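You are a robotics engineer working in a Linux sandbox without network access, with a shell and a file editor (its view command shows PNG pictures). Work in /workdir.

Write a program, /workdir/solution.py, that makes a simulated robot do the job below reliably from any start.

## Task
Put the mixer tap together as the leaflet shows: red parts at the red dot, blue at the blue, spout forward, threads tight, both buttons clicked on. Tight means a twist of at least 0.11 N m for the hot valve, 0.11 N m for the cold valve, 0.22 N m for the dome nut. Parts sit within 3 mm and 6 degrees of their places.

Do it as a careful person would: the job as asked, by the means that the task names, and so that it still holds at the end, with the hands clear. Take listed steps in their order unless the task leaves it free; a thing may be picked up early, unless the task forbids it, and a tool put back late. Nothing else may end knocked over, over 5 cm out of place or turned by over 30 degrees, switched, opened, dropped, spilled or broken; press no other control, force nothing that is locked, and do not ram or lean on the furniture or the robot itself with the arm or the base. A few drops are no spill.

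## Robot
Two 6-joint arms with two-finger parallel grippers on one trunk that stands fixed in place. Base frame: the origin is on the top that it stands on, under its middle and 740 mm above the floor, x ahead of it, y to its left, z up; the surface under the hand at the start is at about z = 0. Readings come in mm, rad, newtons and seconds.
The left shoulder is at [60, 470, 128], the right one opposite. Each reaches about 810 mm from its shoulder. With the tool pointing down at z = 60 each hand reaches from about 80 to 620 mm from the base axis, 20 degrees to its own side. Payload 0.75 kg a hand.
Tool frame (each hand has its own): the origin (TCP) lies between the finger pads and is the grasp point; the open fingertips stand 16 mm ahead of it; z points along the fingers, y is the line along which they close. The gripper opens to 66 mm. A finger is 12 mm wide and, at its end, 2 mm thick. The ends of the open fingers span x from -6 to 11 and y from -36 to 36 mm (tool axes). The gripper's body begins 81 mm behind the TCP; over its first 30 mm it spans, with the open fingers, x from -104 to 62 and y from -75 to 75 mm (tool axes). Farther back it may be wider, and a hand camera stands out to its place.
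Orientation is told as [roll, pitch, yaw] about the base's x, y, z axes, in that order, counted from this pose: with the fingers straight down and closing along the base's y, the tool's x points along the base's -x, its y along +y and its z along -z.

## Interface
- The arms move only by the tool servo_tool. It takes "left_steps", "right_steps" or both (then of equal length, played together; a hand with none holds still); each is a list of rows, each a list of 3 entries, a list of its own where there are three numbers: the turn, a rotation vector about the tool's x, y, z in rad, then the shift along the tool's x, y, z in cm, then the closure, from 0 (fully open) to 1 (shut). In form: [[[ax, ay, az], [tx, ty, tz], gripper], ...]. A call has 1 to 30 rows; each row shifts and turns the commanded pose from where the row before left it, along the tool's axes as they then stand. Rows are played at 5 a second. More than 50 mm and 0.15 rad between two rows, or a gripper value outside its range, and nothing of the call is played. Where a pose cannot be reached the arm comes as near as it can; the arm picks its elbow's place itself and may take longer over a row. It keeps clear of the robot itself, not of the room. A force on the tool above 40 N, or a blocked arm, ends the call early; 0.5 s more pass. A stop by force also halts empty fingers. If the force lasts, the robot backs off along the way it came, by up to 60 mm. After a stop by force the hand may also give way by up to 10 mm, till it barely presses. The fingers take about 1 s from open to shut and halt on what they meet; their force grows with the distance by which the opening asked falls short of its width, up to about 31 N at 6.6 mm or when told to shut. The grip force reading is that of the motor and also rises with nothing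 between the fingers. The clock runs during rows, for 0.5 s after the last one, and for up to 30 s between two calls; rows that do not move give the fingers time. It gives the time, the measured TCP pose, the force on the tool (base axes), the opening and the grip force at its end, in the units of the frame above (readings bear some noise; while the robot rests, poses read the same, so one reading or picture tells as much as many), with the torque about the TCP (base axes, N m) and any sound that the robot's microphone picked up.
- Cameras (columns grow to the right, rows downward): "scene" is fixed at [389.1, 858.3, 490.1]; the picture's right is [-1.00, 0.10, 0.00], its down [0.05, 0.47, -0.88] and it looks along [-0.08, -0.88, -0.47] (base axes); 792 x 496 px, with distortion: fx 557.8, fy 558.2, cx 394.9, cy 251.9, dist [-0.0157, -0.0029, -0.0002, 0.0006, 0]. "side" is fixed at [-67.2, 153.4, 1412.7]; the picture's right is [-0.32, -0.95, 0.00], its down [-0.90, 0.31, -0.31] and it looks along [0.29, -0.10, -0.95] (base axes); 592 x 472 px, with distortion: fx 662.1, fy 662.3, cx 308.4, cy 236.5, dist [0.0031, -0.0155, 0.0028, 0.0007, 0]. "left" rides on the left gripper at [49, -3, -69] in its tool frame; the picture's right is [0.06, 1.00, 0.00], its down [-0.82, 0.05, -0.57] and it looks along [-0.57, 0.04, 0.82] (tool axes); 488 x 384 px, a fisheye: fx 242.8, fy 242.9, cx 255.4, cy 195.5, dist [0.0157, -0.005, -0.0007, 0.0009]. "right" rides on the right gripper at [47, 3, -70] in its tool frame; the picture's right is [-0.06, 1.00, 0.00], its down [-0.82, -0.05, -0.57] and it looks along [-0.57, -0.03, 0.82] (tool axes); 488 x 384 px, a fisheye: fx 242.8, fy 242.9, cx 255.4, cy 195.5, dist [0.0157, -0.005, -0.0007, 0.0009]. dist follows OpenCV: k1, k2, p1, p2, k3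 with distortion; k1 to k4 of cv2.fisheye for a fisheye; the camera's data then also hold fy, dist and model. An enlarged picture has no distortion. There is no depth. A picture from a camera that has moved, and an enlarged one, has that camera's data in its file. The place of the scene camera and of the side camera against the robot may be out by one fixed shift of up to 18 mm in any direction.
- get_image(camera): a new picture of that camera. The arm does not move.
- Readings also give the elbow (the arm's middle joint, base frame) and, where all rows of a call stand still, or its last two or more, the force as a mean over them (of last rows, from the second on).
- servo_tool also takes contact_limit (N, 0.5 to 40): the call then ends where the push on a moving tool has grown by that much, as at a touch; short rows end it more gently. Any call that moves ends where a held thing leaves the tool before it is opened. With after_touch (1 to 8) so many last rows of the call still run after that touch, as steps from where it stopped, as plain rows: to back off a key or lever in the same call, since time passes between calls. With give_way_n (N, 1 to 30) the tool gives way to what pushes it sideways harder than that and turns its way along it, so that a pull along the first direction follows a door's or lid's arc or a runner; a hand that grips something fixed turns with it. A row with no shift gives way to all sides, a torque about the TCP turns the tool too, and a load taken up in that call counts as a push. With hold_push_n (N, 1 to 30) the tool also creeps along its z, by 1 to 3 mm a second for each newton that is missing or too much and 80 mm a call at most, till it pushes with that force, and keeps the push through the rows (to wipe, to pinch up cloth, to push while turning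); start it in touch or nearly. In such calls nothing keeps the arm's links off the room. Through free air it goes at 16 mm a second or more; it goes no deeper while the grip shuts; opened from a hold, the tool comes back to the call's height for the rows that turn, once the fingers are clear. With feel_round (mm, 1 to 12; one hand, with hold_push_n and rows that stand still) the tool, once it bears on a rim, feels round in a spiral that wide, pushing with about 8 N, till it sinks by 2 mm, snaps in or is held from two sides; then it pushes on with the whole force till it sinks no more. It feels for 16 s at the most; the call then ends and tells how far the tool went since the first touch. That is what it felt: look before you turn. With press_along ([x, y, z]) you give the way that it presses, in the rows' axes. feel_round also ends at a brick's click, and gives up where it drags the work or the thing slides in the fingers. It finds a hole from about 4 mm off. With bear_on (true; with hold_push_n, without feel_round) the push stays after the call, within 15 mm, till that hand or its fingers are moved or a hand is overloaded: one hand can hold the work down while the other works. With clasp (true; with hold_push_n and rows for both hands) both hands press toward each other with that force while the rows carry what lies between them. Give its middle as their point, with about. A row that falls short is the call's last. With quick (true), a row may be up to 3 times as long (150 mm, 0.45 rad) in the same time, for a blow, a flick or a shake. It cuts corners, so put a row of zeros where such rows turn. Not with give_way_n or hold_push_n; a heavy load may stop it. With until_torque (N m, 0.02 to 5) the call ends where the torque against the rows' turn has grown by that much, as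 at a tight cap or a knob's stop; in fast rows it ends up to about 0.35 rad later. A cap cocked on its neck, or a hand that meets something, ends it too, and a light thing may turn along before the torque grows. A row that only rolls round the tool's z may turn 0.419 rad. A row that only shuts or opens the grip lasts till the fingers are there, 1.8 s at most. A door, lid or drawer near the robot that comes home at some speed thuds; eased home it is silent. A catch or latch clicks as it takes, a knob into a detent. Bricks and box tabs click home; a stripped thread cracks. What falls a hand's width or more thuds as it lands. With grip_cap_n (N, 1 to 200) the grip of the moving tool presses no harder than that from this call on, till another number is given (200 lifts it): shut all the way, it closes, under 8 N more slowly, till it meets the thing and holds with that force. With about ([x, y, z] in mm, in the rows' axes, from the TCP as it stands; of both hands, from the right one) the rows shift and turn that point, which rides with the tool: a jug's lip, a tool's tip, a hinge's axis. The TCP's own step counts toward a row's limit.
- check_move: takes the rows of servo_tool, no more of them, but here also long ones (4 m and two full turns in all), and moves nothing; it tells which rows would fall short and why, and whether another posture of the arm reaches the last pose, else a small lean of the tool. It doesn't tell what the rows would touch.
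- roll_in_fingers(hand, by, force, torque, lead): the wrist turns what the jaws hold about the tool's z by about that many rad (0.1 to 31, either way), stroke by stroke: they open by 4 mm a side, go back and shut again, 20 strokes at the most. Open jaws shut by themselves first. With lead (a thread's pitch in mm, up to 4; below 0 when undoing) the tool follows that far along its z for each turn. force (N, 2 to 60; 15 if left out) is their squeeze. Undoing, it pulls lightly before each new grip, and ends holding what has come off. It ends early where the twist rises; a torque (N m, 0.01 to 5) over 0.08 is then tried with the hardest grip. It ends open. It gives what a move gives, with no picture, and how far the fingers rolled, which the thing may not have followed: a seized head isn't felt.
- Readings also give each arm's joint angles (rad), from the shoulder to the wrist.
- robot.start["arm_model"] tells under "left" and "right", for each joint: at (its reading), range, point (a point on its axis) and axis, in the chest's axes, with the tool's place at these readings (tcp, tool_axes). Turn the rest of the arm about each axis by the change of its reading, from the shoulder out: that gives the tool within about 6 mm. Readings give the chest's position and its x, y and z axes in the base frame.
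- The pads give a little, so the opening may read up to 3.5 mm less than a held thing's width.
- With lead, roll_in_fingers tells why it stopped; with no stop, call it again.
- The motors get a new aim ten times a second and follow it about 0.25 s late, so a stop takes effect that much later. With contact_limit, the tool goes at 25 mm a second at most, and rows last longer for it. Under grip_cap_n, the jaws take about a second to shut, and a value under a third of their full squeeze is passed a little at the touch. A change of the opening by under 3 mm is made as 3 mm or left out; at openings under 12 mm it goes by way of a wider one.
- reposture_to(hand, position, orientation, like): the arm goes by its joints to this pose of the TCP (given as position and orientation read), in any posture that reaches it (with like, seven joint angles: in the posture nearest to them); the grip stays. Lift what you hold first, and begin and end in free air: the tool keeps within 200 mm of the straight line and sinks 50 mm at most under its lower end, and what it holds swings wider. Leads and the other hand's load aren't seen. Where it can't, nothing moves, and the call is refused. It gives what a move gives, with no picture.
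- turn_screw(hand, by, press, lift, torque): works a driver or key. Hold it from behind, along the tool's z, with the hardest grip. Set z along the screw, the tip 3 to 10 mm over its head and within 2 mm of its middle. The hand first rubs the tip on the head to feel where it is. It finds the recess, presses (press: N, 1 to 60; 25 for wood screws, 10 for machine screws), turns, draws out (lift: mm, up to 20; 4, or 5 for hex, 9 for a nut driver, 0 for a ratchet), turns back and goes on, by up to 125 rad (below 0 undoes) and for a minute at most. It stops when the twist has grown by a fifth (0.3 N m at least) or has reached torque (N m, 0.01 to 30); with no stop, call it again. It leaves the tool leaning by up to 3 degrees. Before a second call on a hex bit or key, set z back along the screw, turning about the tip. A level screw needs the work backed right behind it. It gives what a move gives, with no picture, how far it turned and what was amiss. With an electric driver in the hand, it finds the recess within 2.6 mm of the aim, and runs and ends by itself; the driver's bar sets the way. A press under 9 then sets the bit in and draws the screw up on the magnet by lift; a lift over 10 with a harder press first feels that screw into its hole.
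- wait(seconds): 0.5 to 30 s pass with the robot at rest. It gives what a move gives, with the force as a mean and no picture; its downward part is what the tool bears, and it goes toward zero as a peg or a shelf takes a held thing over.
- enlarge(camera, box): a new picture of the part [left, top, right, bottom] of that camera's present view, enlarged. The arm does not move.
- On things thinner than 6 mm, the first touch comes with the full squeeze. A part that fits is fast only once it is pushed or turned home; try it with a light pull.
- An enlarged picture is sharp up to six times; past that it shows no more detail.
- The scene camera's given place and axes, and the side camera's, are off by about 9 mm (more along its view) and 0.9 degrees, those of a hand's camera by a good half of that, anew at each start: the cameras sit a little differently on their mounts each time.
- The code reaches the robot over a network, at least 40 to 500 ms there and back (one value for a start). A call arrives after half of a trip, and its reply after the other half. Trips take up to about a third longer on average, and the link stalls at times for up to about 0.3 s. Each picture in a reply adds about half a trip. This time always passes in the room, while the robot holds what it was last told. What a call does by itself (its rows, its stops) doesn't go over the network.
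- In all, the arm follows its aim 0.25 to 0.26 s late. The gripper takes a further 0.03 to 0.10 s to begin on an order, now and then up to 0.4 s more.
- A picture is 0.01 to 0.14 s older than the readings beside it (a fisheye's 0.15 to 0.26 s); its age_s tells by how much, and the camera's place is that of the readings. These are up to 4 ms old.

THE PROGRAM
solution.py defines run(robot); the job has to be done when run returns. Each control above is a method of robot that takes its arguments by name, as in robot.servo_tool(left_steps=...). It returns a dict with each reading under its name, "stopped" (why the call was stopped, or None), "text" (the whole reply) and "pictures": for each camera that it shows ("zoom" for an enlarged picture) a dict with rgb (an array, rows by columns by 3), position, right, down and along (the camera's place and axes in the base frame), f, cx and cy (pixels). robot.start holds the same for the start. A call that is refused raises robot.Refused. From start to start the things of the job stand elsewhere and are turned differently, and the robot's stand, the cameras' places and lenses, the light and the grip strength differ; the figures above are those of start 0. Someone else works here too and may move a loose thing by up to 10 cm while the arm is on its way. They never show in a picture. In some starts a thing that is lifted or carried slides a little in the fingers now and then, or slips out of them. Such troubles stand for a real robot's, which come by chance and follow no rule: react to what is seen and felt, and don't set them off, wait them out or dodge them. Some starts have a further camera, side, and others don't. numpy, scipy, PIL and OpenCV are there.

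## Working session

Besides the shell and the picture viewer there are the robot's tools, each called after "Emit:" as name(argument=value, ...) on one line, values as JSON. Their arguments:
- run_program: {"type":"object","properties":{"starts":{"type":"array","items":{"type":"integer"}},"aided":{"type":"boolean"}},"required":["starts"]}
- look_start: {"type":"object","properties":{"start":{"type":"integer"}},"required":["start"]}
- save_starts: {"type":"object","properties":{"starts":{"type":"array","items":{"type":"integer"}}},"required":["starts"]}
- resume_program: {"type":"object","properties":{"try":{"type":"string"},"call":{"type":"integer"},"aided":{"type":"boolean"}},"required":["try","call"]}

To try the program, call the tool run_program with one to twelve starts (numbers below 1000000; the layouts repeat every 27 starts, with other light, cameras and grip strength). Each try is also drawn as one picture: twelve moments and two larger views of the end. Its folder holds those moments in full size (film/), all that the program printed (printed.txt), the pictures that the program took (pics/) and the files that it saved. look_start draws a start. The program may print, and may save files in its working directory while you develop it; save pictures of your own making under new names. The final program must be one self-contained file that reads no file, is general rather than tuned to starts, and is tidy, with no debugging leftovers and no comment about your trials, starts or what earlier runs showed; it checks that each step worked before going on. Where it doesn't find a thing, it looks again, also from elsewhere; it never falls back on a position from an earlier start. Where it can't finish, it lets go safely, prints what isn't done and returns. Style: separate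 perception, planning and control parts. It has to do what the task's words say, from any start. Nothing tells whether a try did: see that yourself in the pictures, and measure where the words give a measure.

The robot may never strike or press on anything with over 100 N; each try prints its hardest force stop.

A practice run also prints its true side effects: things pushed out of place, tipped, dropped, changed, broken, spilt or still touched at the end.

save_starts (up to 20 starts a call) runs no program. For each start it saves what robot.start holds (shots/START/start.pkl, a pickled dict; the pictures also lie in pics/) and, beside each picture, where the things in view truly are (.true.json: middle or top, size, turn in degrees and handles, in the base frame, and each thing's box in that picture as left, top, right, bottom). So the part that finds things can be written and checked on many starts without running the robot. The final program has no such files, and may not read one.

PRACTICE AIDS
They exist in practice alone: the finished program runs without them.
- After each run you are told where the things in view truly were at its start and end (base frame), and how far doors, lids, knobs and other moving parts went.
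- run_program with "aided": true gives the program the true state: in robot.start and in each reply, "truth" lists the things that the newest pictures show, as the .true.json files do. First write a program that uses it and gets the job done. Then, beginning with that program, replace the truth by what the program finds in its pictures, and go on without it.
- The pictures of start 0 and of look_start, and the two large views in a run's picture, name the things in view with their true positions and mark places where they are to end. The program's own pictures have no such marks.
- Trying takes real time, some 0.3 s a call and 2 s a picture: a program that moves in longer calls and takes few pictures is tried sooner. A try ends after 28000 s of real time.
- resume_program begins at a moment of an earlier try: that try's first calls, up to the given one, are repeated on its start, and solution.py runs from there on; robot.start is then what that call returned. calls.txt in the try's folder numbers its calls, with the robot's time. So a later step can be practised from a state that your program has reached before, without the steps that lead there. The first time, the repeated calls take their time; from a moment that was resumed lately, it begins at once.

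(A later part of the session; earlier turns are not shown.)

View /workdir/tmp/a.png

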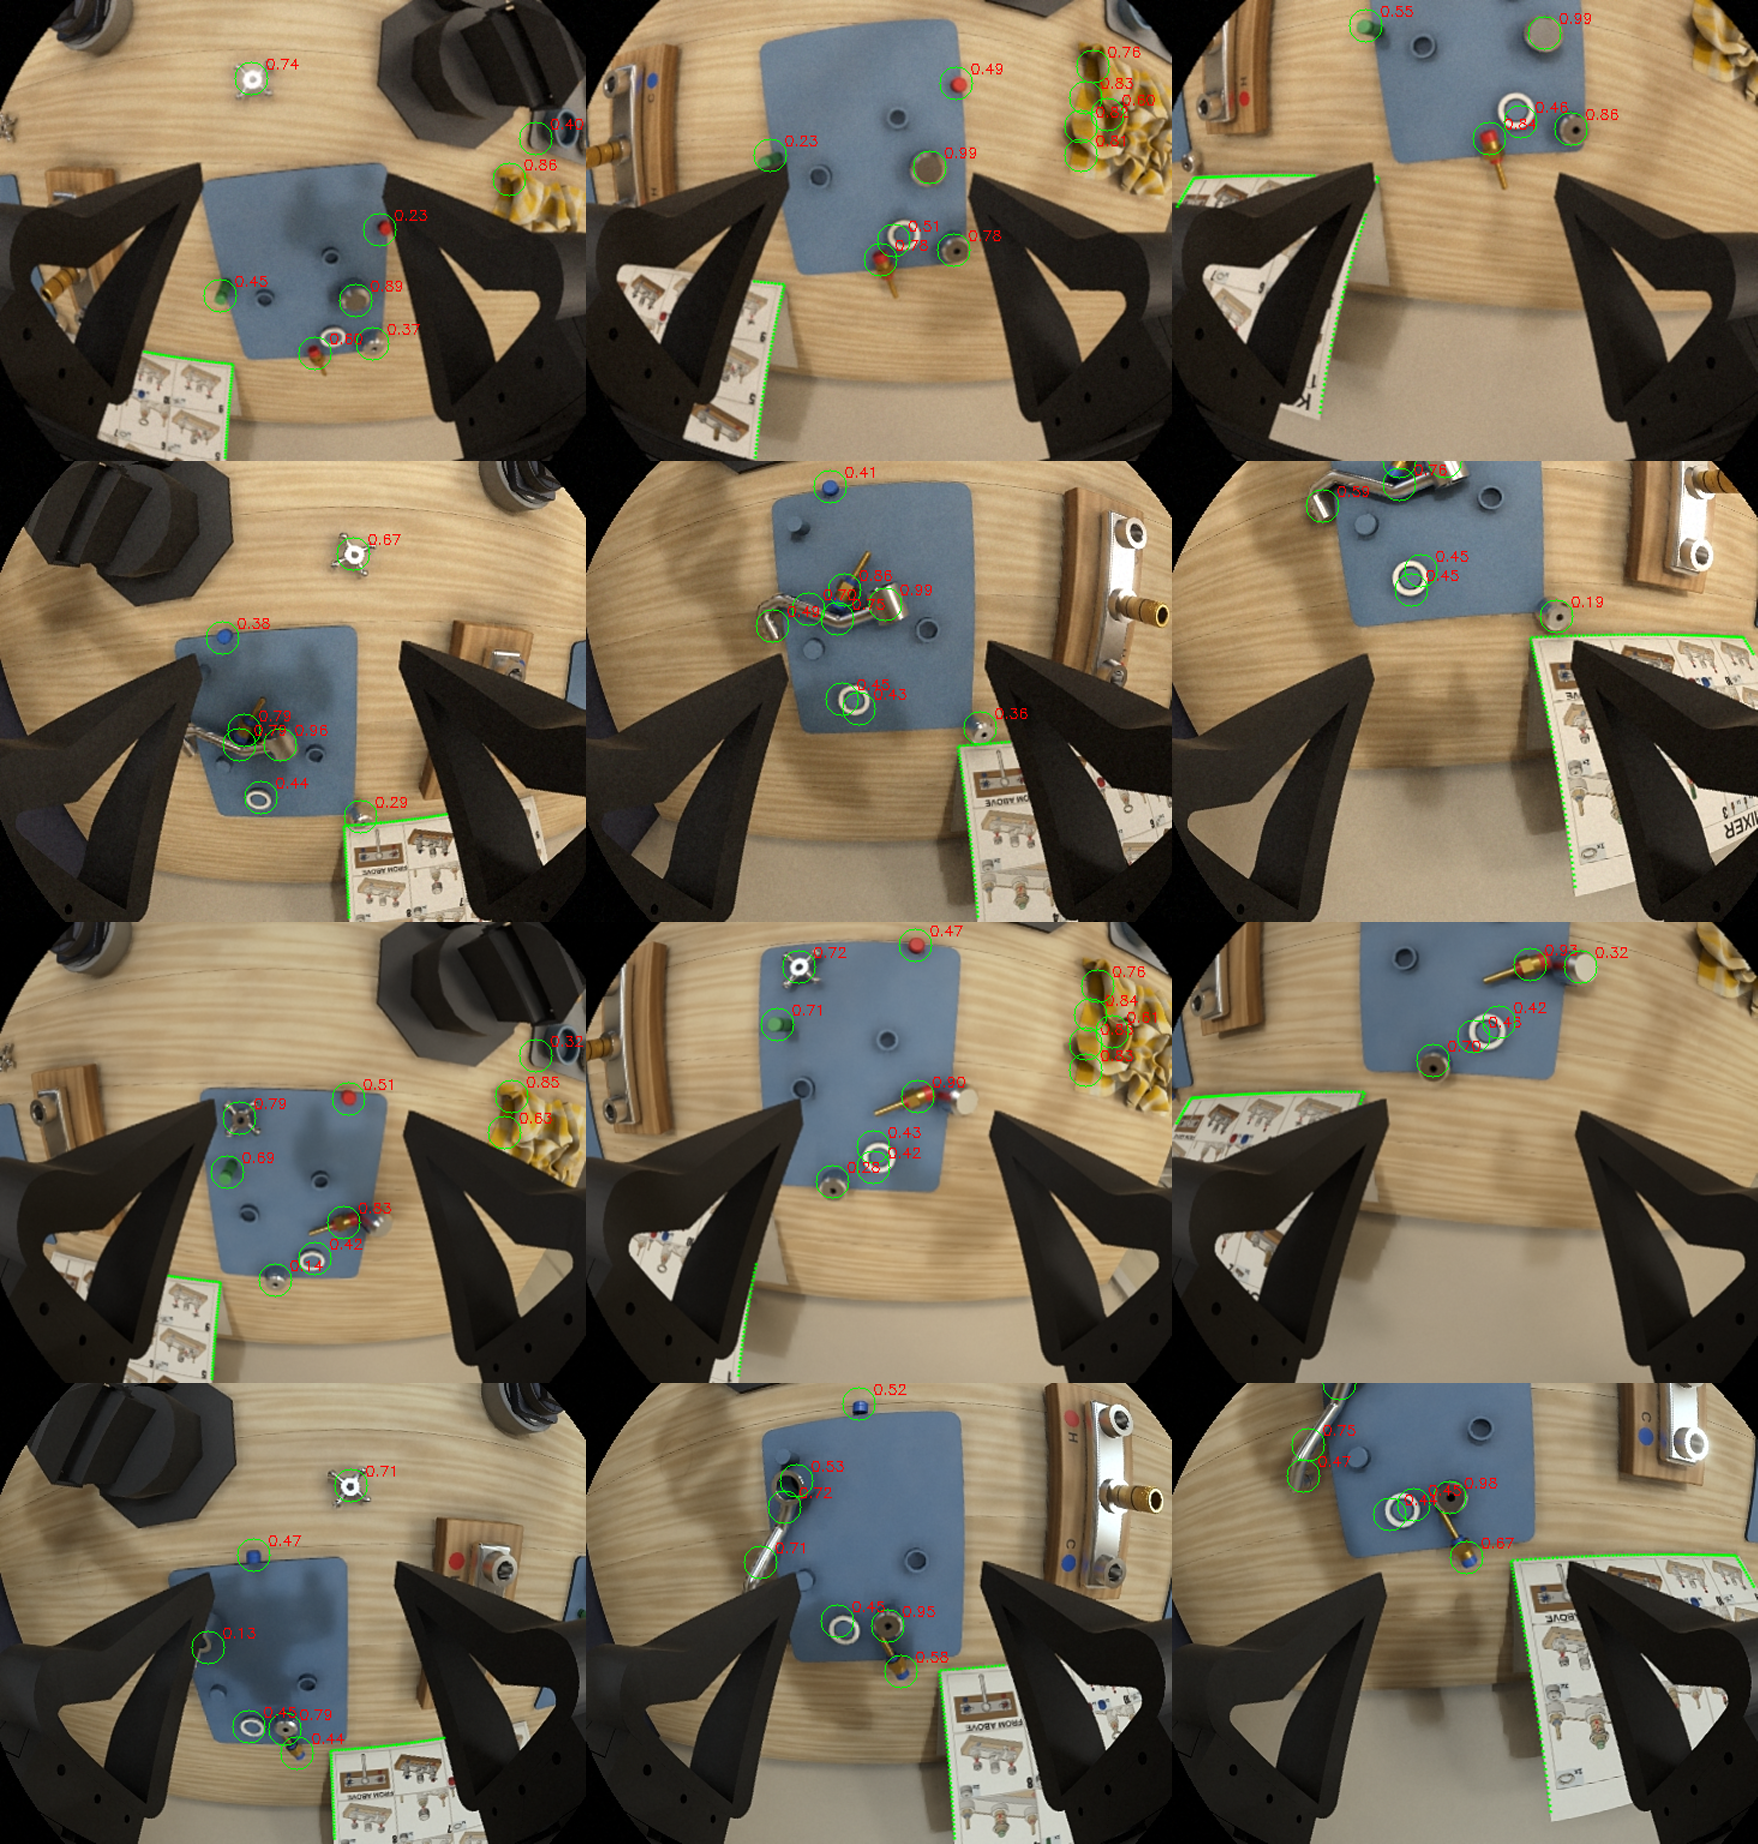

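```bash
cd /workdir && ls -la . src dev tmp | head -120 && wc -l src/*.py dev/*.py && cat src/a_geom.py
```

```text
.:
total 40
drwxr-xr-x  9 agent agent 4096 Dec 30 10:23 .
drwxr-xr-x 22 root  root  4096 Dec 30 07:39 ..
drwxr-xr-x  3 agent agent 4096 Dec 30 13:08 dev
drwxr-xr-x  2 agent agent 4096 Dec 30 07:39 pics
drwxr-xr-x 30 agent agent 4096 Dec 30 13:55 runs
drwxr-xr-x 29 agent agent 4096 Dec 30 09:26 shots
-rw-r--r--  1 agent agent 1459 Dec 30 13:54 solution.py
drwxr-xr-x  2 agent agent 4096 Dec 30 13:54 src
drwxr-xr-x  3 agent agent 4096 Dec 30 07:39 start0
drwxr-xr-x  2 agent agent 4096 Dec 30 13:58 tmp

dev:
total 60
drwxr-xr-x 3 agent agent  4096 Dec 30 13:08 .
drwxr-xr-x 9 agent agent  4096 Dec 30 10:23 ..
drwxr-xr-x 2 agent agent  4096 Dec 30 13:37 __pycache__
-rw-r--r-- 1 agent agent  2516 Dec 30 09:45 core.py
-rw-r--r-- 1 agent agent 11736 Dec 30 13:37 exp.py
-rw-r--r-- 1 agent agent  5145 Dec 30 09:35 lib0.py
-rw-r--r-- 1 agent agent   784 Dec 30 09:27 mont.py
-rw-r--r-- 1 agent agent  1105 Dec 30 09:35 plot.py
-rw-r--r-- 1 agent agent   398 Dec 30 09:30 reach.py
-rw-r--r-- 1 agent agent   554 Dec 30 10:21 rec.py
-rw-r--r-- 1 agent agent  1739 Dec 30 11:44 replay.py
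-rw-r--r-- 1 agent agent   625 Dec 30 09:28 tab.py

src:
total 88
drwxr-xr-x 2 agent agent  4096 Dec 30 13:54 .
drwxr-xr-x 9 agent agent  4096 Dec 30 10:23 ..
-rw-r--r-- 1 agent agent 11888 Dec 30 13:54 a_geom.py
-rw-r--r-- 1 agent agent 11404 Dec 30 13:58 b_pic.py
-rw-r--r-- 1 agent agent  7062 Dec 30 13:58 c_models.py
-rw-r--r-- 1 agent agent  9565 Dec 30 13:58 d_find.py
-rw-r--r-- 1 agent agent  7368 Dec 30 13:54 e_kin.py
-rw-r--r-- 1 agent agent  9185 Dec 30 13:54 f_plan.py
-rw-r--r-- 1 agent agent  6399 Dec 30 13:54 g_arm.py
-rw-r--r-- 1 agent agent  4811 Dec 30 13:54 h_look.py

tmp:
total 131888
drwxr-xr-x 2 agent agent     4096 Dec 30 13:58 .
drwxr-xr-x 9 agent agent     4096 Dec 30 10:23 ..
-rw-r--r-- 1 agent agent 49809540 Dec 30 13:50 G.pkl
-rw-r--r-- 1 agent agent  4629194 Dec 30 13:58 a.png
-rw-r--r-- 1 agent agent      744 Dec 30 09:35 a1.py
-rw-r--r-- 1 agent agent      484 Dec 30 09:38 a2.py
-rw-r--r-- 1 agent agent      573 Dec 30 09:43 a3.py
-rw-r--r-- 1 agent agent      635 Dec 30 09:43 a4.py
-rw-r--r-- 1 agent agent     1155 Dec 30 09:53 a5.py
-rw-r--r-- 1 agent agent  2517348 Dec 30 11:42 b.png
-rw-r--r-- 1 agent agent      315 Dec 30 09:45 b1.py
-rw-r--r-- 1 agent agent     1820 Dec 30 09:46 b2.py
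-rw-r--r-- 1 agent agent     1225 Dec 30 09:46 b3.py
-rw-r--r-- 1 agent agent      698 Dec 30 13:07 c1.py
-rw-r--r-- 1 agent agent      412 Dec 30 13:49 c2.py
-rw-r--r-- 1 agent agent     1476 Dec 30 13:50 c3.py
-rw-r--r-- 1 agent agent     2710 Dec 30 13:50 c4.py
-rw-r--r-- 1 agent agent     1021 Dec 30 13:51 c5.py
-rw-r--r-- 1 agent agent     1144 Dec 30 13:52 c6.py
-rw-r--r-- 1 agent agent     4066 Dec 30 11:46 f.py
-rw-r--r-- 1 agent agent      843 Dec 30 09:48 f1.py
-rw-r--r-- 1 agent agent     2301 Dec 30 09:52 f2.py
-rw-r--r-- 1 agent agent     4758 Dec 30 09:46 g.pkl
-rw-r--r-- 1 agent agent      743 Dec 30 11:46 g.py
-rw-r--r-- 1 agent agent     4222 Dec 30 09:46 g2.pkl
-rw-r--r-- 1 agent agent     1769 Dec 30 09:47 k1.py
-rw-r--r-- 1 agent agent      884 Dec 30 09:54 k2.py
-rw-r--r-- 1 agent agent  2623659 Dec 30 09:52 m1.png
-rw-r--r-- 1 agent agent  2144028 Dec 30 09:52 m2.png
-rw-r--r-- 1 agent agent     3524 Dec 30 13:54 old_plan_tail.py
-rw-r--r-- 1 agent agent    76014 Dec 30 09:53 p.png
-rw-r--r-- 1 agent agent      591 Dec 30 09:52 pole.py
-rw-r--r-- 1 agent agent 73110848 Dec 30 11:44 shots.pkl
-rw-r--r-- 1 agent agent      672 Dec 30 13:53 t1.py
-rw-r--r-- 1 agent agent      439 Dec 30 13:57 v1.py
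-rw-r--r-- 1 agent agent     1198 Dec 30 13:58 v2.py
  280 src/a_geom.py
  221 src/b_pic.py
  157 src/c_models.py
  174 src/d_find.py
  141 src/e_kin.py
  202 src/f_plan.py
  132 src/g_arm.py
  102 src/h_look.py
   40 dev/core.py
  163 dev/exp.py
   95 dev/lib0.py
   17 dev/mont.py
   19 dev/plot.py
    6 dev/reach.py
   12 dev/rec.py
   27 dev/replay.py
   12 dev/tab.py
 1800 total
from functools import lru_cache
from itertools import chain

import cv2
import numpy as np
from scipy.spatial import ConvexHull
from scipy.spatial.transform import Rotation

cv2.setNumThreads(1)

# ======================================================================================
# Geometry
# ======================================================================================

EX, EY, EZ = np.eye(3)
TOOL_DOWN = np.diag([-1.0, 1.0, -1.0])


def unit(v):
    v = np.asarray(v, float)
    return v / (np.linalg.norm(v, axis=-1, keepdims=True) + 1e-12)


def norm(v):
    return float(np.linalg.norm(v))


def wrap(angle, period=2 * np.pi):
    return (angle + period / 2) % period - period / 2


def rot(vector):
    return cv2.Rodrigues(np.array(vector, float))[0]


def rotvec(matrix):
    return Rotation.from_matrix(matrix[:3, :3]).as_rotvec()


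def frame(rotation=None, position=(0, 0, 0)):
    pose = np.eye(4)
    if rotation is not None:
        pose[:3, :3] = rotation[:3, :3]
    pose[:3, 3] = position
    return pose


def shift(x=0.0, y=0.0, z=0.0):
    return frame(None, (x, y, z))


def turn(vector):
    return frame(rot(vector))


def inverse(pose):
    return frame(pose[:3, :3].T, -pose[:3, :3].T @ pose[:3, 3])


def apply(pose, points):
    return np.asarray(points, float) @ pose[:3, :3].T + pose[:3, 3]


def moved(pose, offset):
    return frame(pose, pose[:3, 3] + offset)


def about_y(angle):
    c, s = np.cos(angle), np.sin(angle)
    return np.array([[c, 0, s], [0, 1, 0], [-s, 0, c]])


def about_z(angle):
    c, s = np.cos(angle), np.sin(angle)
    return np.array([[c, -s, 0], [s, c, 0], [0, 0, 1]])


def along(z, position=(0, 0, 0), x=None):
    """A frame with this z axis, and its x axis as near as can be to x."""
    z = unit(z)
    if x is None or norm(np.cross(x, z)) < 1e-6:
        x = EX if abs(z[0]) < 0.9 else EY
    y = unit(np.cross(z, x))
    return frame(np.column_stack([np.cross(y, z), y, z]), position)


def angle_between(a, b):
    return float(np.arctan2(norm(np.cross(a, b)), np.dot(a, b)))


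def heading(vector):
    return float(np.arctan2(vector[1], vector[0]))


def level(angle):
    return np.array([np.cos(angle), np.sin(angle), 0.0])


def difference(a, b):
    """Shift and turn, in the outer axes, that take pose a to pose b."""
    return np.r_[b[:3, 3] - a[:3, 3], rotvec(b[:3, :3] @ a[:3, :3].T)]


def nudged(pose, step):
    return frame(rot(step[3:]) @ pose[:3, :3], pose[:3, 3] + step[:3])


def box_corners(xs, ys, zs):
    return np.array([(x, y, z) for x in xs for y in ys for z in zs], float)


class Shape:
    """A rigid model: cone frusta and convex hulls, with the edges that show on them."""

    def __init__(self, spacing=1.5):
        self.spacing = spacing
        self.frusta = np.zeros((0, 10))
        self.hulls = []
        self.corners = np.zeros((0, 3))
        self.edges = np.zeros((0, 10))
        self.flanks = np.zeros((0, 10))

    def _add_edges(self, points, tangents, outward, weight):
        count = len(points)
        rows = np.column_stack([points, np.broadcast_to(tangents, (count, 3)),
                                np.broadcast_to(outward, (count, 3)), np.full(count, weight)])
        self.edges = np.vstack([self.edges, rows])

    def circle(self, radius, z, pose=np.eye(4), outward=(0.0, 1.0), weight=1.0):
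        count = 8 * max(2, round(2 * np.pi * round(radius) / self.spacing / 8))
        angles = np.arange(count) * 2 * np.pi / count
        radial = np.column_stack([np.cos(angles), np.sin(angles), 0 * angles])
        axes = pose[:3, :3].T
        self._add_edges(apply(pose, radial * radius + EZ * z), np.cross(EZ, radial) @ axes,
                        (radial * outward[0] + EZ * outward[1]) @ axes, weight)
        return self

    def mouth(self, radius, z, bore, depth, pose=np.eye(4)):
        """The two edges of the chamfer at the top of a hole."""
        return self.circle(radius, z, pose).circle(bore, z - depth, pose, (-2, 0.5))

    def line(self, a, b, outward, weight=1.0, count=None):
        a, b = np.array(a, float), np.array(b, float)
        count = count or max(1, round(norm(b - a) / self.spacing))
        share = (np.arange(count)[:, None] + 0.5) / count
        self._add_edges(a + share * (b - a), unit(b - a), unit(outward), weight)
        return self

    def lathe(self, profile, pose=np.eye(4), rims=None, weight=1.0, bore=0.0):
        """A turned solid or tube. The profile lists (radius, z) upward; rims names its sharp corners."""
        profile = np.array(profile, float)
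        outline = np.vstack([[0, profile[0, 1]], profile, [0, profile[-1, 1]]])
        normals = unit(np.diff(outline, axis=0)[:, ::-1] * [1, -1])
        for k in range(len(profile)) if rims is None else rims:
            self.circle(*profile[k], pose, unit(normals[k] + normals[k + 1]), weight)
        for (r0, z0), (r1, z1) in zip(profile, profile[1:]):
            if z1 - z0 < 1e-6:
                continue
            origin, axis = apply(pose, EZ * z0), pose[:3, 2]
            self.frusta = np.vstack([self.frusta, np.r_[origin, axis, z1 - z0, r0, r1, bore]])
            count = max(1, round(np.hypot(z1 - z0, r1 - r0) / self.spacing))
            for share in (np.arange(count) + 0.5) / count:
                for side in (-1, 1):
                    row = np.r_[origin + axis * share * (z1 - z0), axis, r0 + share * (r1 - r0),
                                (r1 - r0) / (z1 - z0), side, weight]
                    self.flanks = np.vstack([self.flanks, row])
        return self

    def rod(self, a, b, radius, weight=1.0):
        a, b = np.array(a, float), np.array(b, float)
        return self.lathe([(radius, 0), (radius, norm(b - a))], along(b - a, a), (), weight)

    def hull(self, points):
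        self.hulls.append(np.unique(ConvexHull(points).equations.round(6), axis=0))
        self.corners = np.vstack([self.corners, points])
        return self

    def prism(self, corners, z0, z1, top=1.0, sides=1.0, bottom=1.0):
        """An upright prism on corners listed anticlockwise, with weights for its edges."""
        corners = np.column_stack([corners, np.zeros(len(corners))])
        self.hull(np.vstack([corners + EZ * z0, corners + EZ * z1]))
        faces = unit(np.cross(np.roll(corners, -1, 0) - corners, EZ))
        for k, (a, b) in enumerate(zip(corners, np.roll(corners, -1, 0))):
            if top:
                self.line(a + EZ * z1, b + EZ * z1, faces[k] + EZ, top)
            if bottom:
                self.line(a + EZ * z0, b + EZ * z0, faces[k] - EZ, bottom)
            if sides:
                self.line(a + EZ * z0, a + EZ * z1, faces[k] + faces[k - 1], sides)
        return self

    def include(self, other, pose=np.eye(4), weight=1.0):
        """Adds another shape; with no weight it only hides what lies behind it."""
        axes, back = pose[:3, :3].T, inverse(pose)
        frusta, edges, flanks = other.frusta.copy(), other.edges.copy(), other.flanks.copy()
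        for rows in (frusta, edges, flanks):
            rows[:, :3], rows[:, 3:6] = apply(pose, rows[:, :3]), rows[:, 3:6] @ axes
        edges[:, 6:9] = edges[:, 6:9] @ axes
        edges[:, 9] *= weight
        flanks[:, 9] *= weight
        self.frusta = np.vstack([self.frusta, frusta])
        self.hulls += [planes @ back for planes in other.hulls]
        self.corners = np.vstack([self.corners, apply(pose, other.corners)])
        if weight:
            self.edges = np.vstack([self.edges, edges])
            self.flanks = np.vstack([self.flanks, flanks])
        return self

    def hides(self, points, eye):
        """Which of the points lie behind this shape, seen from the eye."""
        rays = eye - points
        hidden = np.zeros(len(points), bool)
        if len(self.frusta):
            origin, axis = self.frusta[:, :3], self.frusta[:, 3:6]
            length, r0, r1, bore = self.frusta[:, 6:].T
            z = points @ axis.T - (origin * axis).sum(1)
            dz = rays @ axis.T
            dz[np.abs(dz) < 1e-9] = 1e-9
            t0, t1 = -z / dz, (length - z) / dz
            near, far = np.maximum(np.minimum(t0, t1), 0), np.minimum(np.maximum(t0, t1), 1)
            a = (rays * rays).sum(1)[:, None] - dz * dz
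            b = (points * rays).sum(1)[:, None] - rays @ origin.T - z * dz
            c = (points * points).sum(1)[:, None] - 2 * points @ origin.T + (origin * origin).sum(1) - z * z
            blocked = (near < far) & (np.maximum((a * near + 2 * b) * near, (a * far + 2 * b) * far) + c >= bore ** 2)
            slope = (r1 - r0) / length
            radius, growth = r0 + slope * z, slope * dz
            a, b, c = a - growth * growth, b - radius * growth, c - radius * radius
            inside = np.zeros(z.shape, bool)
            for t in (near, far, np.clip(-b / np.maximum(a, 1e-9), near, far)):
                inside |= (a * t + 2 * b) * t + c < 0
            hidden |= (inside & blocked).any(1)
        for planes in self.hulls:
            height, rate = points @ planes[:, :3].T + planes[:, 3], rays @ planes[:, :3].T
            rate[np.abs(rate) < 1e-9] = 1e-9
            t = -height / rate
            hidden |= np.where(rate < 0, t, 0).max(1).clip(0) < np.where(rate > 0, t, 1).min(1).clip(None, 1)
        return hidden

    def distance(self, points):
        """About how far each point is from the shape; below zero inside it."""
        gaps = np.full(len(points), 1e3)
        if len(self.frusta):
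            origin, axis = self.frusta[:, :3], self.frusta[:, 3:6]
            length, r0, r1 = self.frusta[:, 6:9].T
            z = points @ axis.T - (origin * axis).sum(1)
            square = (points * points).sum(1)[:, None] - 2 * points @ origin.T + (origin * origin).sum(1)
            out = np.sqrt(np.maximum(square - z * z, 0)) - r0 - (r1 - r0) * (z / length).clip(0, 1)
            past = np.maximum(-z, z - length)
            gaps = (np.hypot(out.clip(0), past.clip(0)) + np.maximum(out, past).clip(None, 0)).min(1)
        for planes in self.hulls:
            gaps = np.minimum(gaps, (points @ planes[:, :3].T + planes[:, 3]).max(1))
        return gaps

    def cloud(self, spacing=5.0):
        """Points all over the round surfaces and along the edges."""
        points = [self.corners, self.edges[::max(1, int(spacing / self.spacing)), :3]]
        for row in self.frusta:
            length, r0, r1 = row[6:9]
            angles = np.linspace(0, 2 * np.pi, max(6, int(2 * np.pi * max(r0, r1) / spacing)), endpoint=False)
            ring, base = np.column_stack([np.cos(angles), np.sin(angles), 0 * angles]), along(row[3:6], row[:3])
            for share in np.linspace(0, 1, int(length / spacing / 1.5) + 2):
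                points.append(apply(base, ring * (r0 + share * (r1 - r0)) + EZ * share * length))
        points = np.vstack(points)
        return points[np.unique((points / spacing * 2).round(), axis=0, return_index=True)[1]]

    def outline(self, eye):
        """All edge and silhouette samples: points, tangents, lifted test points, weights."""
        centre, axis = self.flanks[:, :3], self.flanks[:, 3:6]
        radius, slope, side, weight = self.flanks[:, 6:].T
        height = ((eye - centre) * axis).sum(1)
        across = eye - centre - axis * height[:, None]
        cosine = (radius + slope * height) / (np.linalg.norm(across, axis=1) + 1e-9)
        weight = weight * (np.abs(cosine) < 0.97)
        cosine = cosine.clip(-1, 1)[:, None]
        across = unit(across)
        radial = across * cosine + np.cross(axis, across) * side[:, None] * np.sqrt(1 - cosine ** 2)
        points = np.vstack([self.edges[:, :3], centre + radial * radius[:, None]])
        tangents = np.vstack([self.edges[:, 3:6], unit(axis + radial * slope[:, None])])
        outward = np.vstack([self.edges[:, 6:9], radial])
        return points, tangents, points + 0.25 * outward, np.r_[self.edges[:, 9], weight]
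```

```bash
cd /workdir && cat src/b_pic.py src/c_models.py
```

```text
# ======================================================================================
# Perception: pictures and edge fitting
# ======================================================================================

DARK = 14  # added to the brightness that a contrast is measured against, so grain in the shade counts little
TONES = np.array([[0.33, 0.34, 0.33], [0.9, 0.0, -0.9], [-0.6, 1.2, -0.6]], np.float32)


class Picture:
    """One picture, with the best known pose of its camera in the room."""

    def __init__(self, data, pose=None):
        self.rgb = np.ascontiguousarray(data["rgb"])
        self.height, self.width = self.rgb.shape[:2]
        self.focal = np.array([data["f"], data.get("fy", data["f"])])
        self.centre = np.array([data["cx"], data["cy"]])
        self.fisheye = data["dist"] if data.get("model") == "fisheye" else None
        axes = np.column_stack([data["right"], data["down"], data["along"]])
        self.told = frame(Rotation.from_matrix(axes).as_matrix(), data["position"])
        self.pose = self.told if pose is None else pose
        self.screen = None
        self._tones = {}

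    def project(self, points):
        """Pixels of points given in the camera's frame."""
        if self.fisheye is None:
            return points[..., :2] / np.maximum(points[..., 2:], 1e-3) * self.focal + self.centre
        radius = np.linalg.norm(points[..., :2], axis=-1, keepdims=True) + 1e-9
        return points[..., :2] / radius * self._bend(np.arctan2(radius, points[..., 2:])) * self.focal + self.centre

    def _bend(self, angle):
        k, square = self.fisheye, angle * angle
        return angle * (1 + square * (k[0] + square * (k[1] + square * (k[2] + square * k[3]))))

    def pixels(self, points):
        return self.project(apply(inverse(self.pose), points))

    def rays(self, pixels):
        """Directions in the room of these pixels."""
        plane = (np.asarray(pixels, float) - self.centre) / self.focal
        if self.fisheye is None:
            rays = np.concatenate([plane, np.ones_like(plane[..., :1])], -1)
        else:
            angle = bent = np.linalg.norm(plane, axis=-1, keepdims=True) + 1e-9
            for _ in range(4):
                angle = angle + bent - self._bend(angle)
            rays = np.concatenate([plane / bent * np.sin(angle), np.cos(angle)], -1)
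        return unit(rays) @ self.pose[:3, :3].T

    def on_plane(self, pixels, z):
        rays = self.rays(pixels)
        return self.pose[:3, 3] + rays * ((z - self.pose[2, 3]) / np.minimum(rays[..., 2:], -1e-3))

    def contains(self, pixels, margin=3):
        return ((pixels >= margin) & (pixels < [self.width - margin, self.height - margin])).all(-1)

    def tones(self, blur):
        """Brightness and two colour differences."""
        if blur not in self._tones:
            self._tones[blur] = cv2.transform(cv2.GaussianBlur(self.rgb.astype(np.float32), (0, 0), blur), TONES)
        return self._tones[blur]


def sample(image, pixels):
    grid = np.ascontiguousarray(pixels, np.float32)
    return cv2.remap(image, grid, None, cv2.INTER_LINEAR, borderMode=cv2.BORDER_REPLICATE)


class Contour:
    """The samples of a shape's outline that one picture shows, and the edges found across them."""

    def __init__(self, picture, shape, pose, screens=(), most=None):
        self.picture = picture
        self.to_camera = inverse(picture.pose)
        local = self.to_camera @ pose
        eye = inverse(local)[:3, 3]
        points, tangents, lifted, weights = shape.outline(eye)
        seen = apply(local, points)
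        keep = np.flatnonzero((weights > 0) & (seen[:, 2] > 10) & picture.contains(picture.project(seen)))
        if most and len(keep) > most:
            keep = keep[np.linspace(0, len(keep) - 1, most).astype(int)]
        keep = keep[~shape.hides(lifted[keep], eye)]
        for screen in filter(None, (picture.screen, *screens)):
            keep = keep[~screen.hides(apply(pose, lifted[keep]), picture.pose[:3, 3])]
        seen, tangents = seen[keep], tangents[keep] @ local[:3, :3].T
        self.index, self.points = keep, points[keep]
        self.pixels = picture.project(seen)
        self.range = np.linalg.norm(seen, axis=1)
        self.planes = unit(np.cross(seen, tangents))
        run = picture.project(seen + 0.1 * tangents) - self.pixels
        self.tangents = unit(run)
        self.normals = self.tangents[:, ::-1] * [1, -1]
        self.gain = 10 * ((picture.project(seen + 0.1 * self.planes) - self.pixels) * self.normals).sum(1)
        self.weights = weights[keep] * np.minimum(10 * np.linalg.norm(run, axis=1) / (np.abs(self.gain) + 1e-9), 1)

    def search(self, reach, blur):
        """Finds the edges within reach pixels of each sample."""
        step = max(0.5, 0.6 * blur)
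        count = int(reach / step) + 2
        offsets = np.arange(-count, count + 1) * step
        line = self.pixels[:, None] + offsets[None, :, None] * self.normals[:, None]
        tones = self.picture.tones(blur)
        lanes = [sample(tones, line + k * (1 + blur) * self.tangents[:, None]) for k in (-1, 0, 1)]
        profile = sum(lanes) / 3
        rise = np.linalg.norm(profile[:, 2:] - profile[:, :-2], axis=2) / (2 * step)
        sideways = np.linalg.norm(lanes[2] - lanes[0], axis=2)[:, 1:-1] / (2 + 2 * blur)
        before, peak, after = rise[:, :-2], rise[:, 1:-1], rise[:, 2:]
        contrast = (peak - 1.2 * sideways[:, 1:-1]).clip(0) * (blur + 0.7) * 2.5 / (profile[:, 2:-2, 0] + DARK)
        self.strength = ((peak > before) & (peak >= after)) * contrast ** 2 / (contrast ** 2 + 0.1 ** 2)
        self.offsets = offsets[2:-2] + step * 0.5 * (before - after) / np.minimum(before + after - 2 * peak, -1e-9)
        return self

    def misfit(self, pose):
        """How far each sample has gone along its normal at this pose, and the rates of that."""
        room = apply(pose, self.points)
        scale = self.gain[:, None] * self.planes
        gone = (scale * apply(self.to_camera, room)).sum(1)
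        pull = scale @ self.to_camera[:3, :3]
        return gone, np.hstack([pull, np.cross(room - pose[:3, 3], pull)])

    def match(self, gone, sigma):
        """The likeliest edge for each sample, and the trust in it."""
        errors = self.offsets - gone[:, None]
        likely = self.strength * np.exp(-0.5 * np.minimum((errors / sigma) ** 2, 50))
        best = likely.argmax(1)[:, None]
        return np.take_along_axis(errors, best, 1)[:, 0], np.take_along_axis(likely, best, 1)[:, 0]


class Fit:
    """A shape's pose, how much of its outline the pictures bear out, and how firmly they fix it."""

    def __init__(self, pose, score=0.0, support=0.0, information=None):
        self.pose, self.score, self.support = pose, score, support
        self.information = np.zeros((6, 6)) if information is None else information


def firmness(position_mm, turn_deg, axes=np.eye(3)):
    """Information matrix of a guess with these standard errors along the given axes."""
    both = np.kron(np.eye(2), axes[:3, :3])
    return both / np.r_[np.broadcast_to(position_mm, 3), np.radians(np.broadcast_to(turn_deg, 3))] ** 2 @ both.T


def fit_shape(pictures, shape, pose, prior, sigmas=(6, 3, 1.5, 1), screens=(), anchor=None):
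    """Moves the shape till its outline lies on the pictures' edges, from coarse to fine."""
    anchor = pose if anchor is None else anchor
    for sigma in sigmas:
        contours = [Contour(picture, shape, pose, screens) for picture in pictures]
        contours = [c.search(2.5 * sigma + 1, 0.7 if sigma < 2.5 else 1.2 if sigma < 5 else 2.0)
                    for c in contours if len(c.points) > 5]
        if not contours:
            return Fit(pose)
        for _ in range(4):
            information, pull, support, total = np.zeros((6, 6)), np.zeros(6), 0.0, 1e-9
            for contour in contours:
                gone, rates = contour.misfit(pose)
                errors, trust = contour.match(gone, sigma)
                weighted = rates.T * (trust * contour.weights / (2 * sigma) ** 2)
                information += weighted @ rates
                pull += weighted @ errors
                support += trust @ contour.weights
                total += contour.weights.sum()
            pose = nudged(pose, np.linalg.solve(information + prior, pull + prior @ difference(pose, anchor)))
    return Fit(pose, float(support / total), float(support), information)


DIRECTIONS = 8


def direction_maps(tones):
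    """For each of eight edge directions, how strongly such an edge shows near each pixel."""
    gx, gy = cv2.Sobel(tones, cv2.CV_32F, 1, 0, scale=0.125), cv2.Sobel(tones, cv2.CV_32F, 0, 1, scale=0.125)
    add = np.ones((1, 3), np.float32)
    xx, yy, xy = (cv2.transform(product, add) for product in (gx * gx, gy * gy, gx * gy))
    energy = np.hypot(xx - yy, 2 * xy) + 1e-9
    strength = energy / (energy + (0.035 * (tones[..., 0] + DARK)) ** 2)
    maps = []
    for angle in np.arange(DIRECTIONS) * 2 * np.pi / DIRECTIONS:
        agreement = 0.5 + ((xx - yy) * np.float32(np.cos(angle)) + 2 * xy * np.float32(np.sin(angle))) / (2 * energy)
        agreement *= agreement
        agreement *= agreement
        maps.append(cv2.GaussianBlur(strength * agreement * agreement, (0, 0), 0.8))
    maps = np.array(maps)
    return maps - 0.7 * maps.mean(0)


def slide(maps, pixels, normals, weights, reach, most=150):
    """Scores of a set of edge samples for every shift within reach."""
    pick = np.linspace(0, len(pixels) - 1, min(most, len(pixels))).astype(int)
    bins = np.round(np.arctan2(normals[pick, 1], normals[pick, 0]) * DIRECTIONS / np.pi).astype(int) % DIRECTIONS
    size = 2 * reach + 1
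    scores = np.zeros((size, size), np.float32)
    for k, (x, y), weight in zip(bins, np.round(pixels[pick]).astype(int) - reach, weights[pick].astype(np.float32)):
        left, top = max(-x, 0), max(-y, 0)
        window = maps[k, y + top:max(y + size, 0), x + left:max(x + size, 0)]
        scores[top:top + window.shape[0], left:left + window.shape[1]] += weight * window
    return scores / (weights[pick].sum() + 1e-9)


def peaks(scores, count, apart):
    """The highest separate maxima of a map, as (value, [x, y])."""
    tops = cv2.dilate(scores, np.ones((2 * apart + 1, 2 * apart + 1), np.uint8))
    rows, columns = np.nonzero((scores >= tops) & (scores > 0))
    order = np.argsort(-scores[rows, columns])[:count]
    return [(float(scores[rows[k], columns[k]]), np.array([columns[k], rows[k]], float)) for k in order]


def swings(picture, shape, pose, reach, count=3, screens=(), shrink=2):
    """Poses, swung about the camera by up to reach pixels, at which the outline meets most edges."""
    contour = Contour(picture, shape, pose, screens)
    if len(contour.points) < 10:
        return []
    small = cv2.resize(picture.tones(0.7), None, fx=1 / shrink, fy=1 / shrink, interpolation=cv2.INTER_AREA)
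    reach = int(reach / shrink) + 1
    scores = slide(direction_maps(small), (contour.pixels + 0.5) / shrink - 0.5, contour.normals,
                   contour.weights, reach, 300)
    middle, eye = contour.pixels.mean(0), shift(*picture.pose[:3, 3])
    poses = []
    for _, place in peaks(scores, count, 2):
        before, after = picture.rays([middle, middle + (place - reach) * shrink])
        poses.append(eye @ turn(np.cross(before, after)) @ inverse(eye) @ pose)
    return poses
# ======================================================================================
# Perception: what the things look like (mm; a part's origin is the middle of its foot)
# ======================================================================================

PORT_X, PORT_Z, COLLAR_Z, POST_Z, DOT_Y, DOT_Z = 90.0, 81.4, 74.4, 135.0, -43.0, 37.5
BOARD_Z, BOARD_HALF = 8.0, np.array([160.0, 120.0])
LEAFLET_WIDTH = 420.0
TIP = 16.0  # the fingertips' lead over the TCP
FULL_OPENING = 66.0


def body_shape():
    """The red dot lies at -x, the blue one at +x, both on the front side, -y."""
    shape = Shape(2.5)
    shape.hull(box_corners((-139.5, 139.5), (-59.5, 59.5), (0, 35.3)))
    shape.hull(box_corners((-114, 114), (-24, 24), (30, 59)))
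    for side in (-1, 1):
        shape.line((-130, side * 59.8, 35.6), (130, side * 59.8, 35.6), (0, side, 1), 0.7, 60)
        shape.line((side * 139.8, -52, 35.6), (side * 139.8, 52, 35.6), (side, 0, 1), 0.7, 24)
        shape.circle(10.95, DOT_Z, shift(side * PORT_X, DOT_Y), weight=1.5)
        port = shift(side * PORT_X)
        shape.lathe([(18.95, 61), (18.95, PORT_Z)], port, [1], bore=10.1).mouth(11.85, PORT_Z, 10.4, 1.6, port)
    shape.lathe([(21, 61), (21, COLLAR_Z)], rims=[1])
    shape.lathe([(13.3, COLLAR_Z), (13.3, POST_Z - 1), (12, POST_Z)], rims=[1, 2], bore=8.1).mouth(9.45, POST_Z, 8.4, 1.1)
    for z in (85.5, 108.4):
        shape.circle(13.6, z, outward=(1, 0))
    return shape


def finger_corners(opening, side):
    gap = opening / 2
    corners = [(-3, 0, TIP), (7.1, 0, TIP), (-3, 1.5, TIP), (7.1, 1.5, TIP), (16.1, 22, -30), (-20, 22, -30),
               (-29, 7.4, -55), (26, 7.4, -52), (-29, 27, -55), (26, 27, -52), (-20, 27, -81), (20, 27, -81),
               (-20, 8, -81), (20, 8, -81)]
    return np.array([(x, side * (gap + y), z) for x, y, z in corners])


def fingers_shape(opening):
    """The two fingers in the tool's frame, with the edges that the hand's camera sees against the room."""
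    shape = Shape()
    for side in (-1, 1):
        corners = finger_corners(opening, side)
        shape.line(corners[3], corners[4], (1, side, 0), 1, 30)
        shape.line(corners[0], corners[6], (-1, -side, 0), 1, 40)
        shape.line(corners[0] + EX, corners[1] - EX, EZ, 1.5, 8)
    return shape


def fingers_screen(opening):
    shape = Shape()
    for side in (-1, 1):
        corners = finger_corners(opening, side)
        grown = corners + 0.5 * np.sign(corners - corners[:4].mean(0))
        shape.hull(grown[:7]).hull(np.vstack([grown[4:], [(12, side * (opening / 2 + 3), -12)]]))
    return shape


def hand_shape(opening):
    """All of the hand that could touch something."""
    shape = Shape()
    for side in (-1, 1):
        corners = finger_corners(opening, side)
        shape.hull(corners[:8]).hull(corners[4:])
    shape.hull(box_corners((-22, 22), (-78, 78), (-112, -81)))
    shape.hull(box_corners((20, 63), (-20, 20), (-112, -73)))
    shape.hull(box_corners((-120, -20), (-24, 24), (-145, -91)))
    return shape.hull(box_corners((-35, 35), (-35, 35), (-230, -112)))


def board_shape(side):
    """The mat on the robot's left (side 1) or right, with its cups and pegs; x runs away from the robot."""
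    shape = Shape(6.0).hull(box_corners((-160, 160), (-120, 120), (0, BOARD_Z - 0.3)))
    for sign in (-1, 1):
        shape.line((-148, sign * 120, BOARD_Z), (148, sign * 120, BOARD_Z), (0, sign, 1))
        shape.line((sign * 160, -108, BOARD_Z), (sign * 160, 108, BOARD_Z), (sign, 0, 1))
    for x, y, radius, top in FIXTURES[side]:
        shape.include(Shape(3.0).lathe([(radius, BOARD_Z), (radius, top)], rims=[1]), shift(x, y))
    return shape


def leaflet_shape(depth=140.0):
    """The sheet leans back along x from the middle of its lower edge."""
    half, top = LEAFLET_WIDTH / 2, np.array([depth, 0, 262.0])
    shape = Shape(6.0).hull(np.vstack([box_corners((0.5, 195), (-half, half), (0,)), top + half * EY, top - half * EY]))
    for side in (-1, 1):
        shape.line((0, side * half, 0), top + side * half * EY, (-1, side, 1))
    return shape.line((0, -half, 0), (0, half, 0), (-1, 0, 1))


def capped(profile, groove=None, hole=None):
    shape = Shape(1.0).lathe(profile)
    if groove:
        shape.circle(np.interp(groove, *np.transpose(profile)[::-1]), groove, outward=(1, 0), weight=0.6)
    if hole:
        shape.circle(hole, profile[-1][1], weight=1.5)
    return shape


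def ring_shape():
    shape = Shape(1.0).lathe([(20, 0), (20, 4.5)], bore=13.7).mouth(15.05, 4.5, 14.0, 0.75)
    return shape.circle(14.0, 0.75, outward=(-2, -0.5)).circle(15.05, 0, outward=(0, -1))


def valve_shape():
    shape = Shape(1.0).lathe([(8.3, 0), (9.7, 1.2), (9.7, 11), (9.7, 19.8)], rims=[0, 1, 2])
    shape.prism([level(np.pi / 6 + k * np.pi / 3)[:2] * 12.7 for k in range(6)], 19.8, 31.8)
    return shape.lathe([(7.9, 31.8), (7.9, 37.8)]).lathe([(3.95, 37.8), (3.95, 73), (3, 74)], rims=[0, 2])


def check_valve_shape():
    shape = Shape(1.0).lathe([(6.8, 0), (8, 1.2), (8, 45.9), (7, 47)], weight=0.7)
    for z in (6.0, 8.3, 36.5, 38.9):
        shape.circle(8.15, z, outward=(1, 0))
    return shape


def handle_shape():
    shape = capped([(11, 0), (11, 19), (10, 20)], hole=4.5)
    arm = [(4.7, 10.5), (3.4, 19), (5.45, 22.8), (5.45, 27), (2, 29.5)]
    for k in range(4):
        shape.lathe(arm, along(level(k * np.pi / 2), (0, 0, 12)), rims=())
    return shape


def spout_shape():
    """The sleeve stands on the origin and the spout points along x."""
    shape = Shape(1.5).lathe([(20, 0), (20, 38)], bore=13.9).mouth(14.7, 38, 14.2, 0.5).circle(16, 0, outward=(0, -1))
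    bends = [(20, 0, 17.3), (58, 0, 17.3), (116, 0, 77), (147, 0, 77)]
    for a, b in zip(bends, bends[1:]):
        shape.rod(a, b, 8.4)
    return shape.rod((150, 0, 74), (150, 0, 56), 8.4).lathe([(10.5, 35), (10.5, 56)], shift(150))


class Kind:
    """A sort of part. It looks the same after a turn of 360 / folds degrees; no folds means that it is round."""

    def __init__(self, name, shape, folds=0):
        self.name, self.shape, self.folds = name, shape, folds
        self.cloud = shape.cloud(4.0)
        self.centre = (self.cloud.min(0) + self.cloud.max(0)) / 2 * [folds == 1, 0, 1]
        self.height = self.cloud[:, 2].max()
        self.size = np.linalg.norm(self.cloud - self.centre, axis=1).max()


FIXTURES = {1: [(20, -60, 14.5, 20), (-43, 40, 12.5, 20), (105, 36, 17, 16)],
            -1: [(20, 60, 14.5, 20), (35, -80, 13, 20), (-115, -80, 9, 42), (105, -36, 17, 16)]}
BODY = body_shape()
LEAFLET = leaflet_shape()
BOARDS = {side: board_shape(side) for side in FIXTURES}
VALVE = Kind("valve", valve_shape(), 6)
CHECK_VALVE = Kind("check valve", check_valve_shape())
RING = Kind("ring", ring_shape())
SPOUT = Kind("spout", spout_shape(), 1)
NUT = Kind("nut", capped([(20.05, 0), (20.05, 29), (15, 34)], 26.3))
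SHROUD = Kind("shroud", capped([(19, 0), (18.05, 24), (15, 27)], 19.4, 4.6))
HANDLE = Kind("handle", handle_shape(), 4)
BUTTON = Kind("button", capped([(9, 0), (9, 10.9), (7, 12.9)], 6.0))
```

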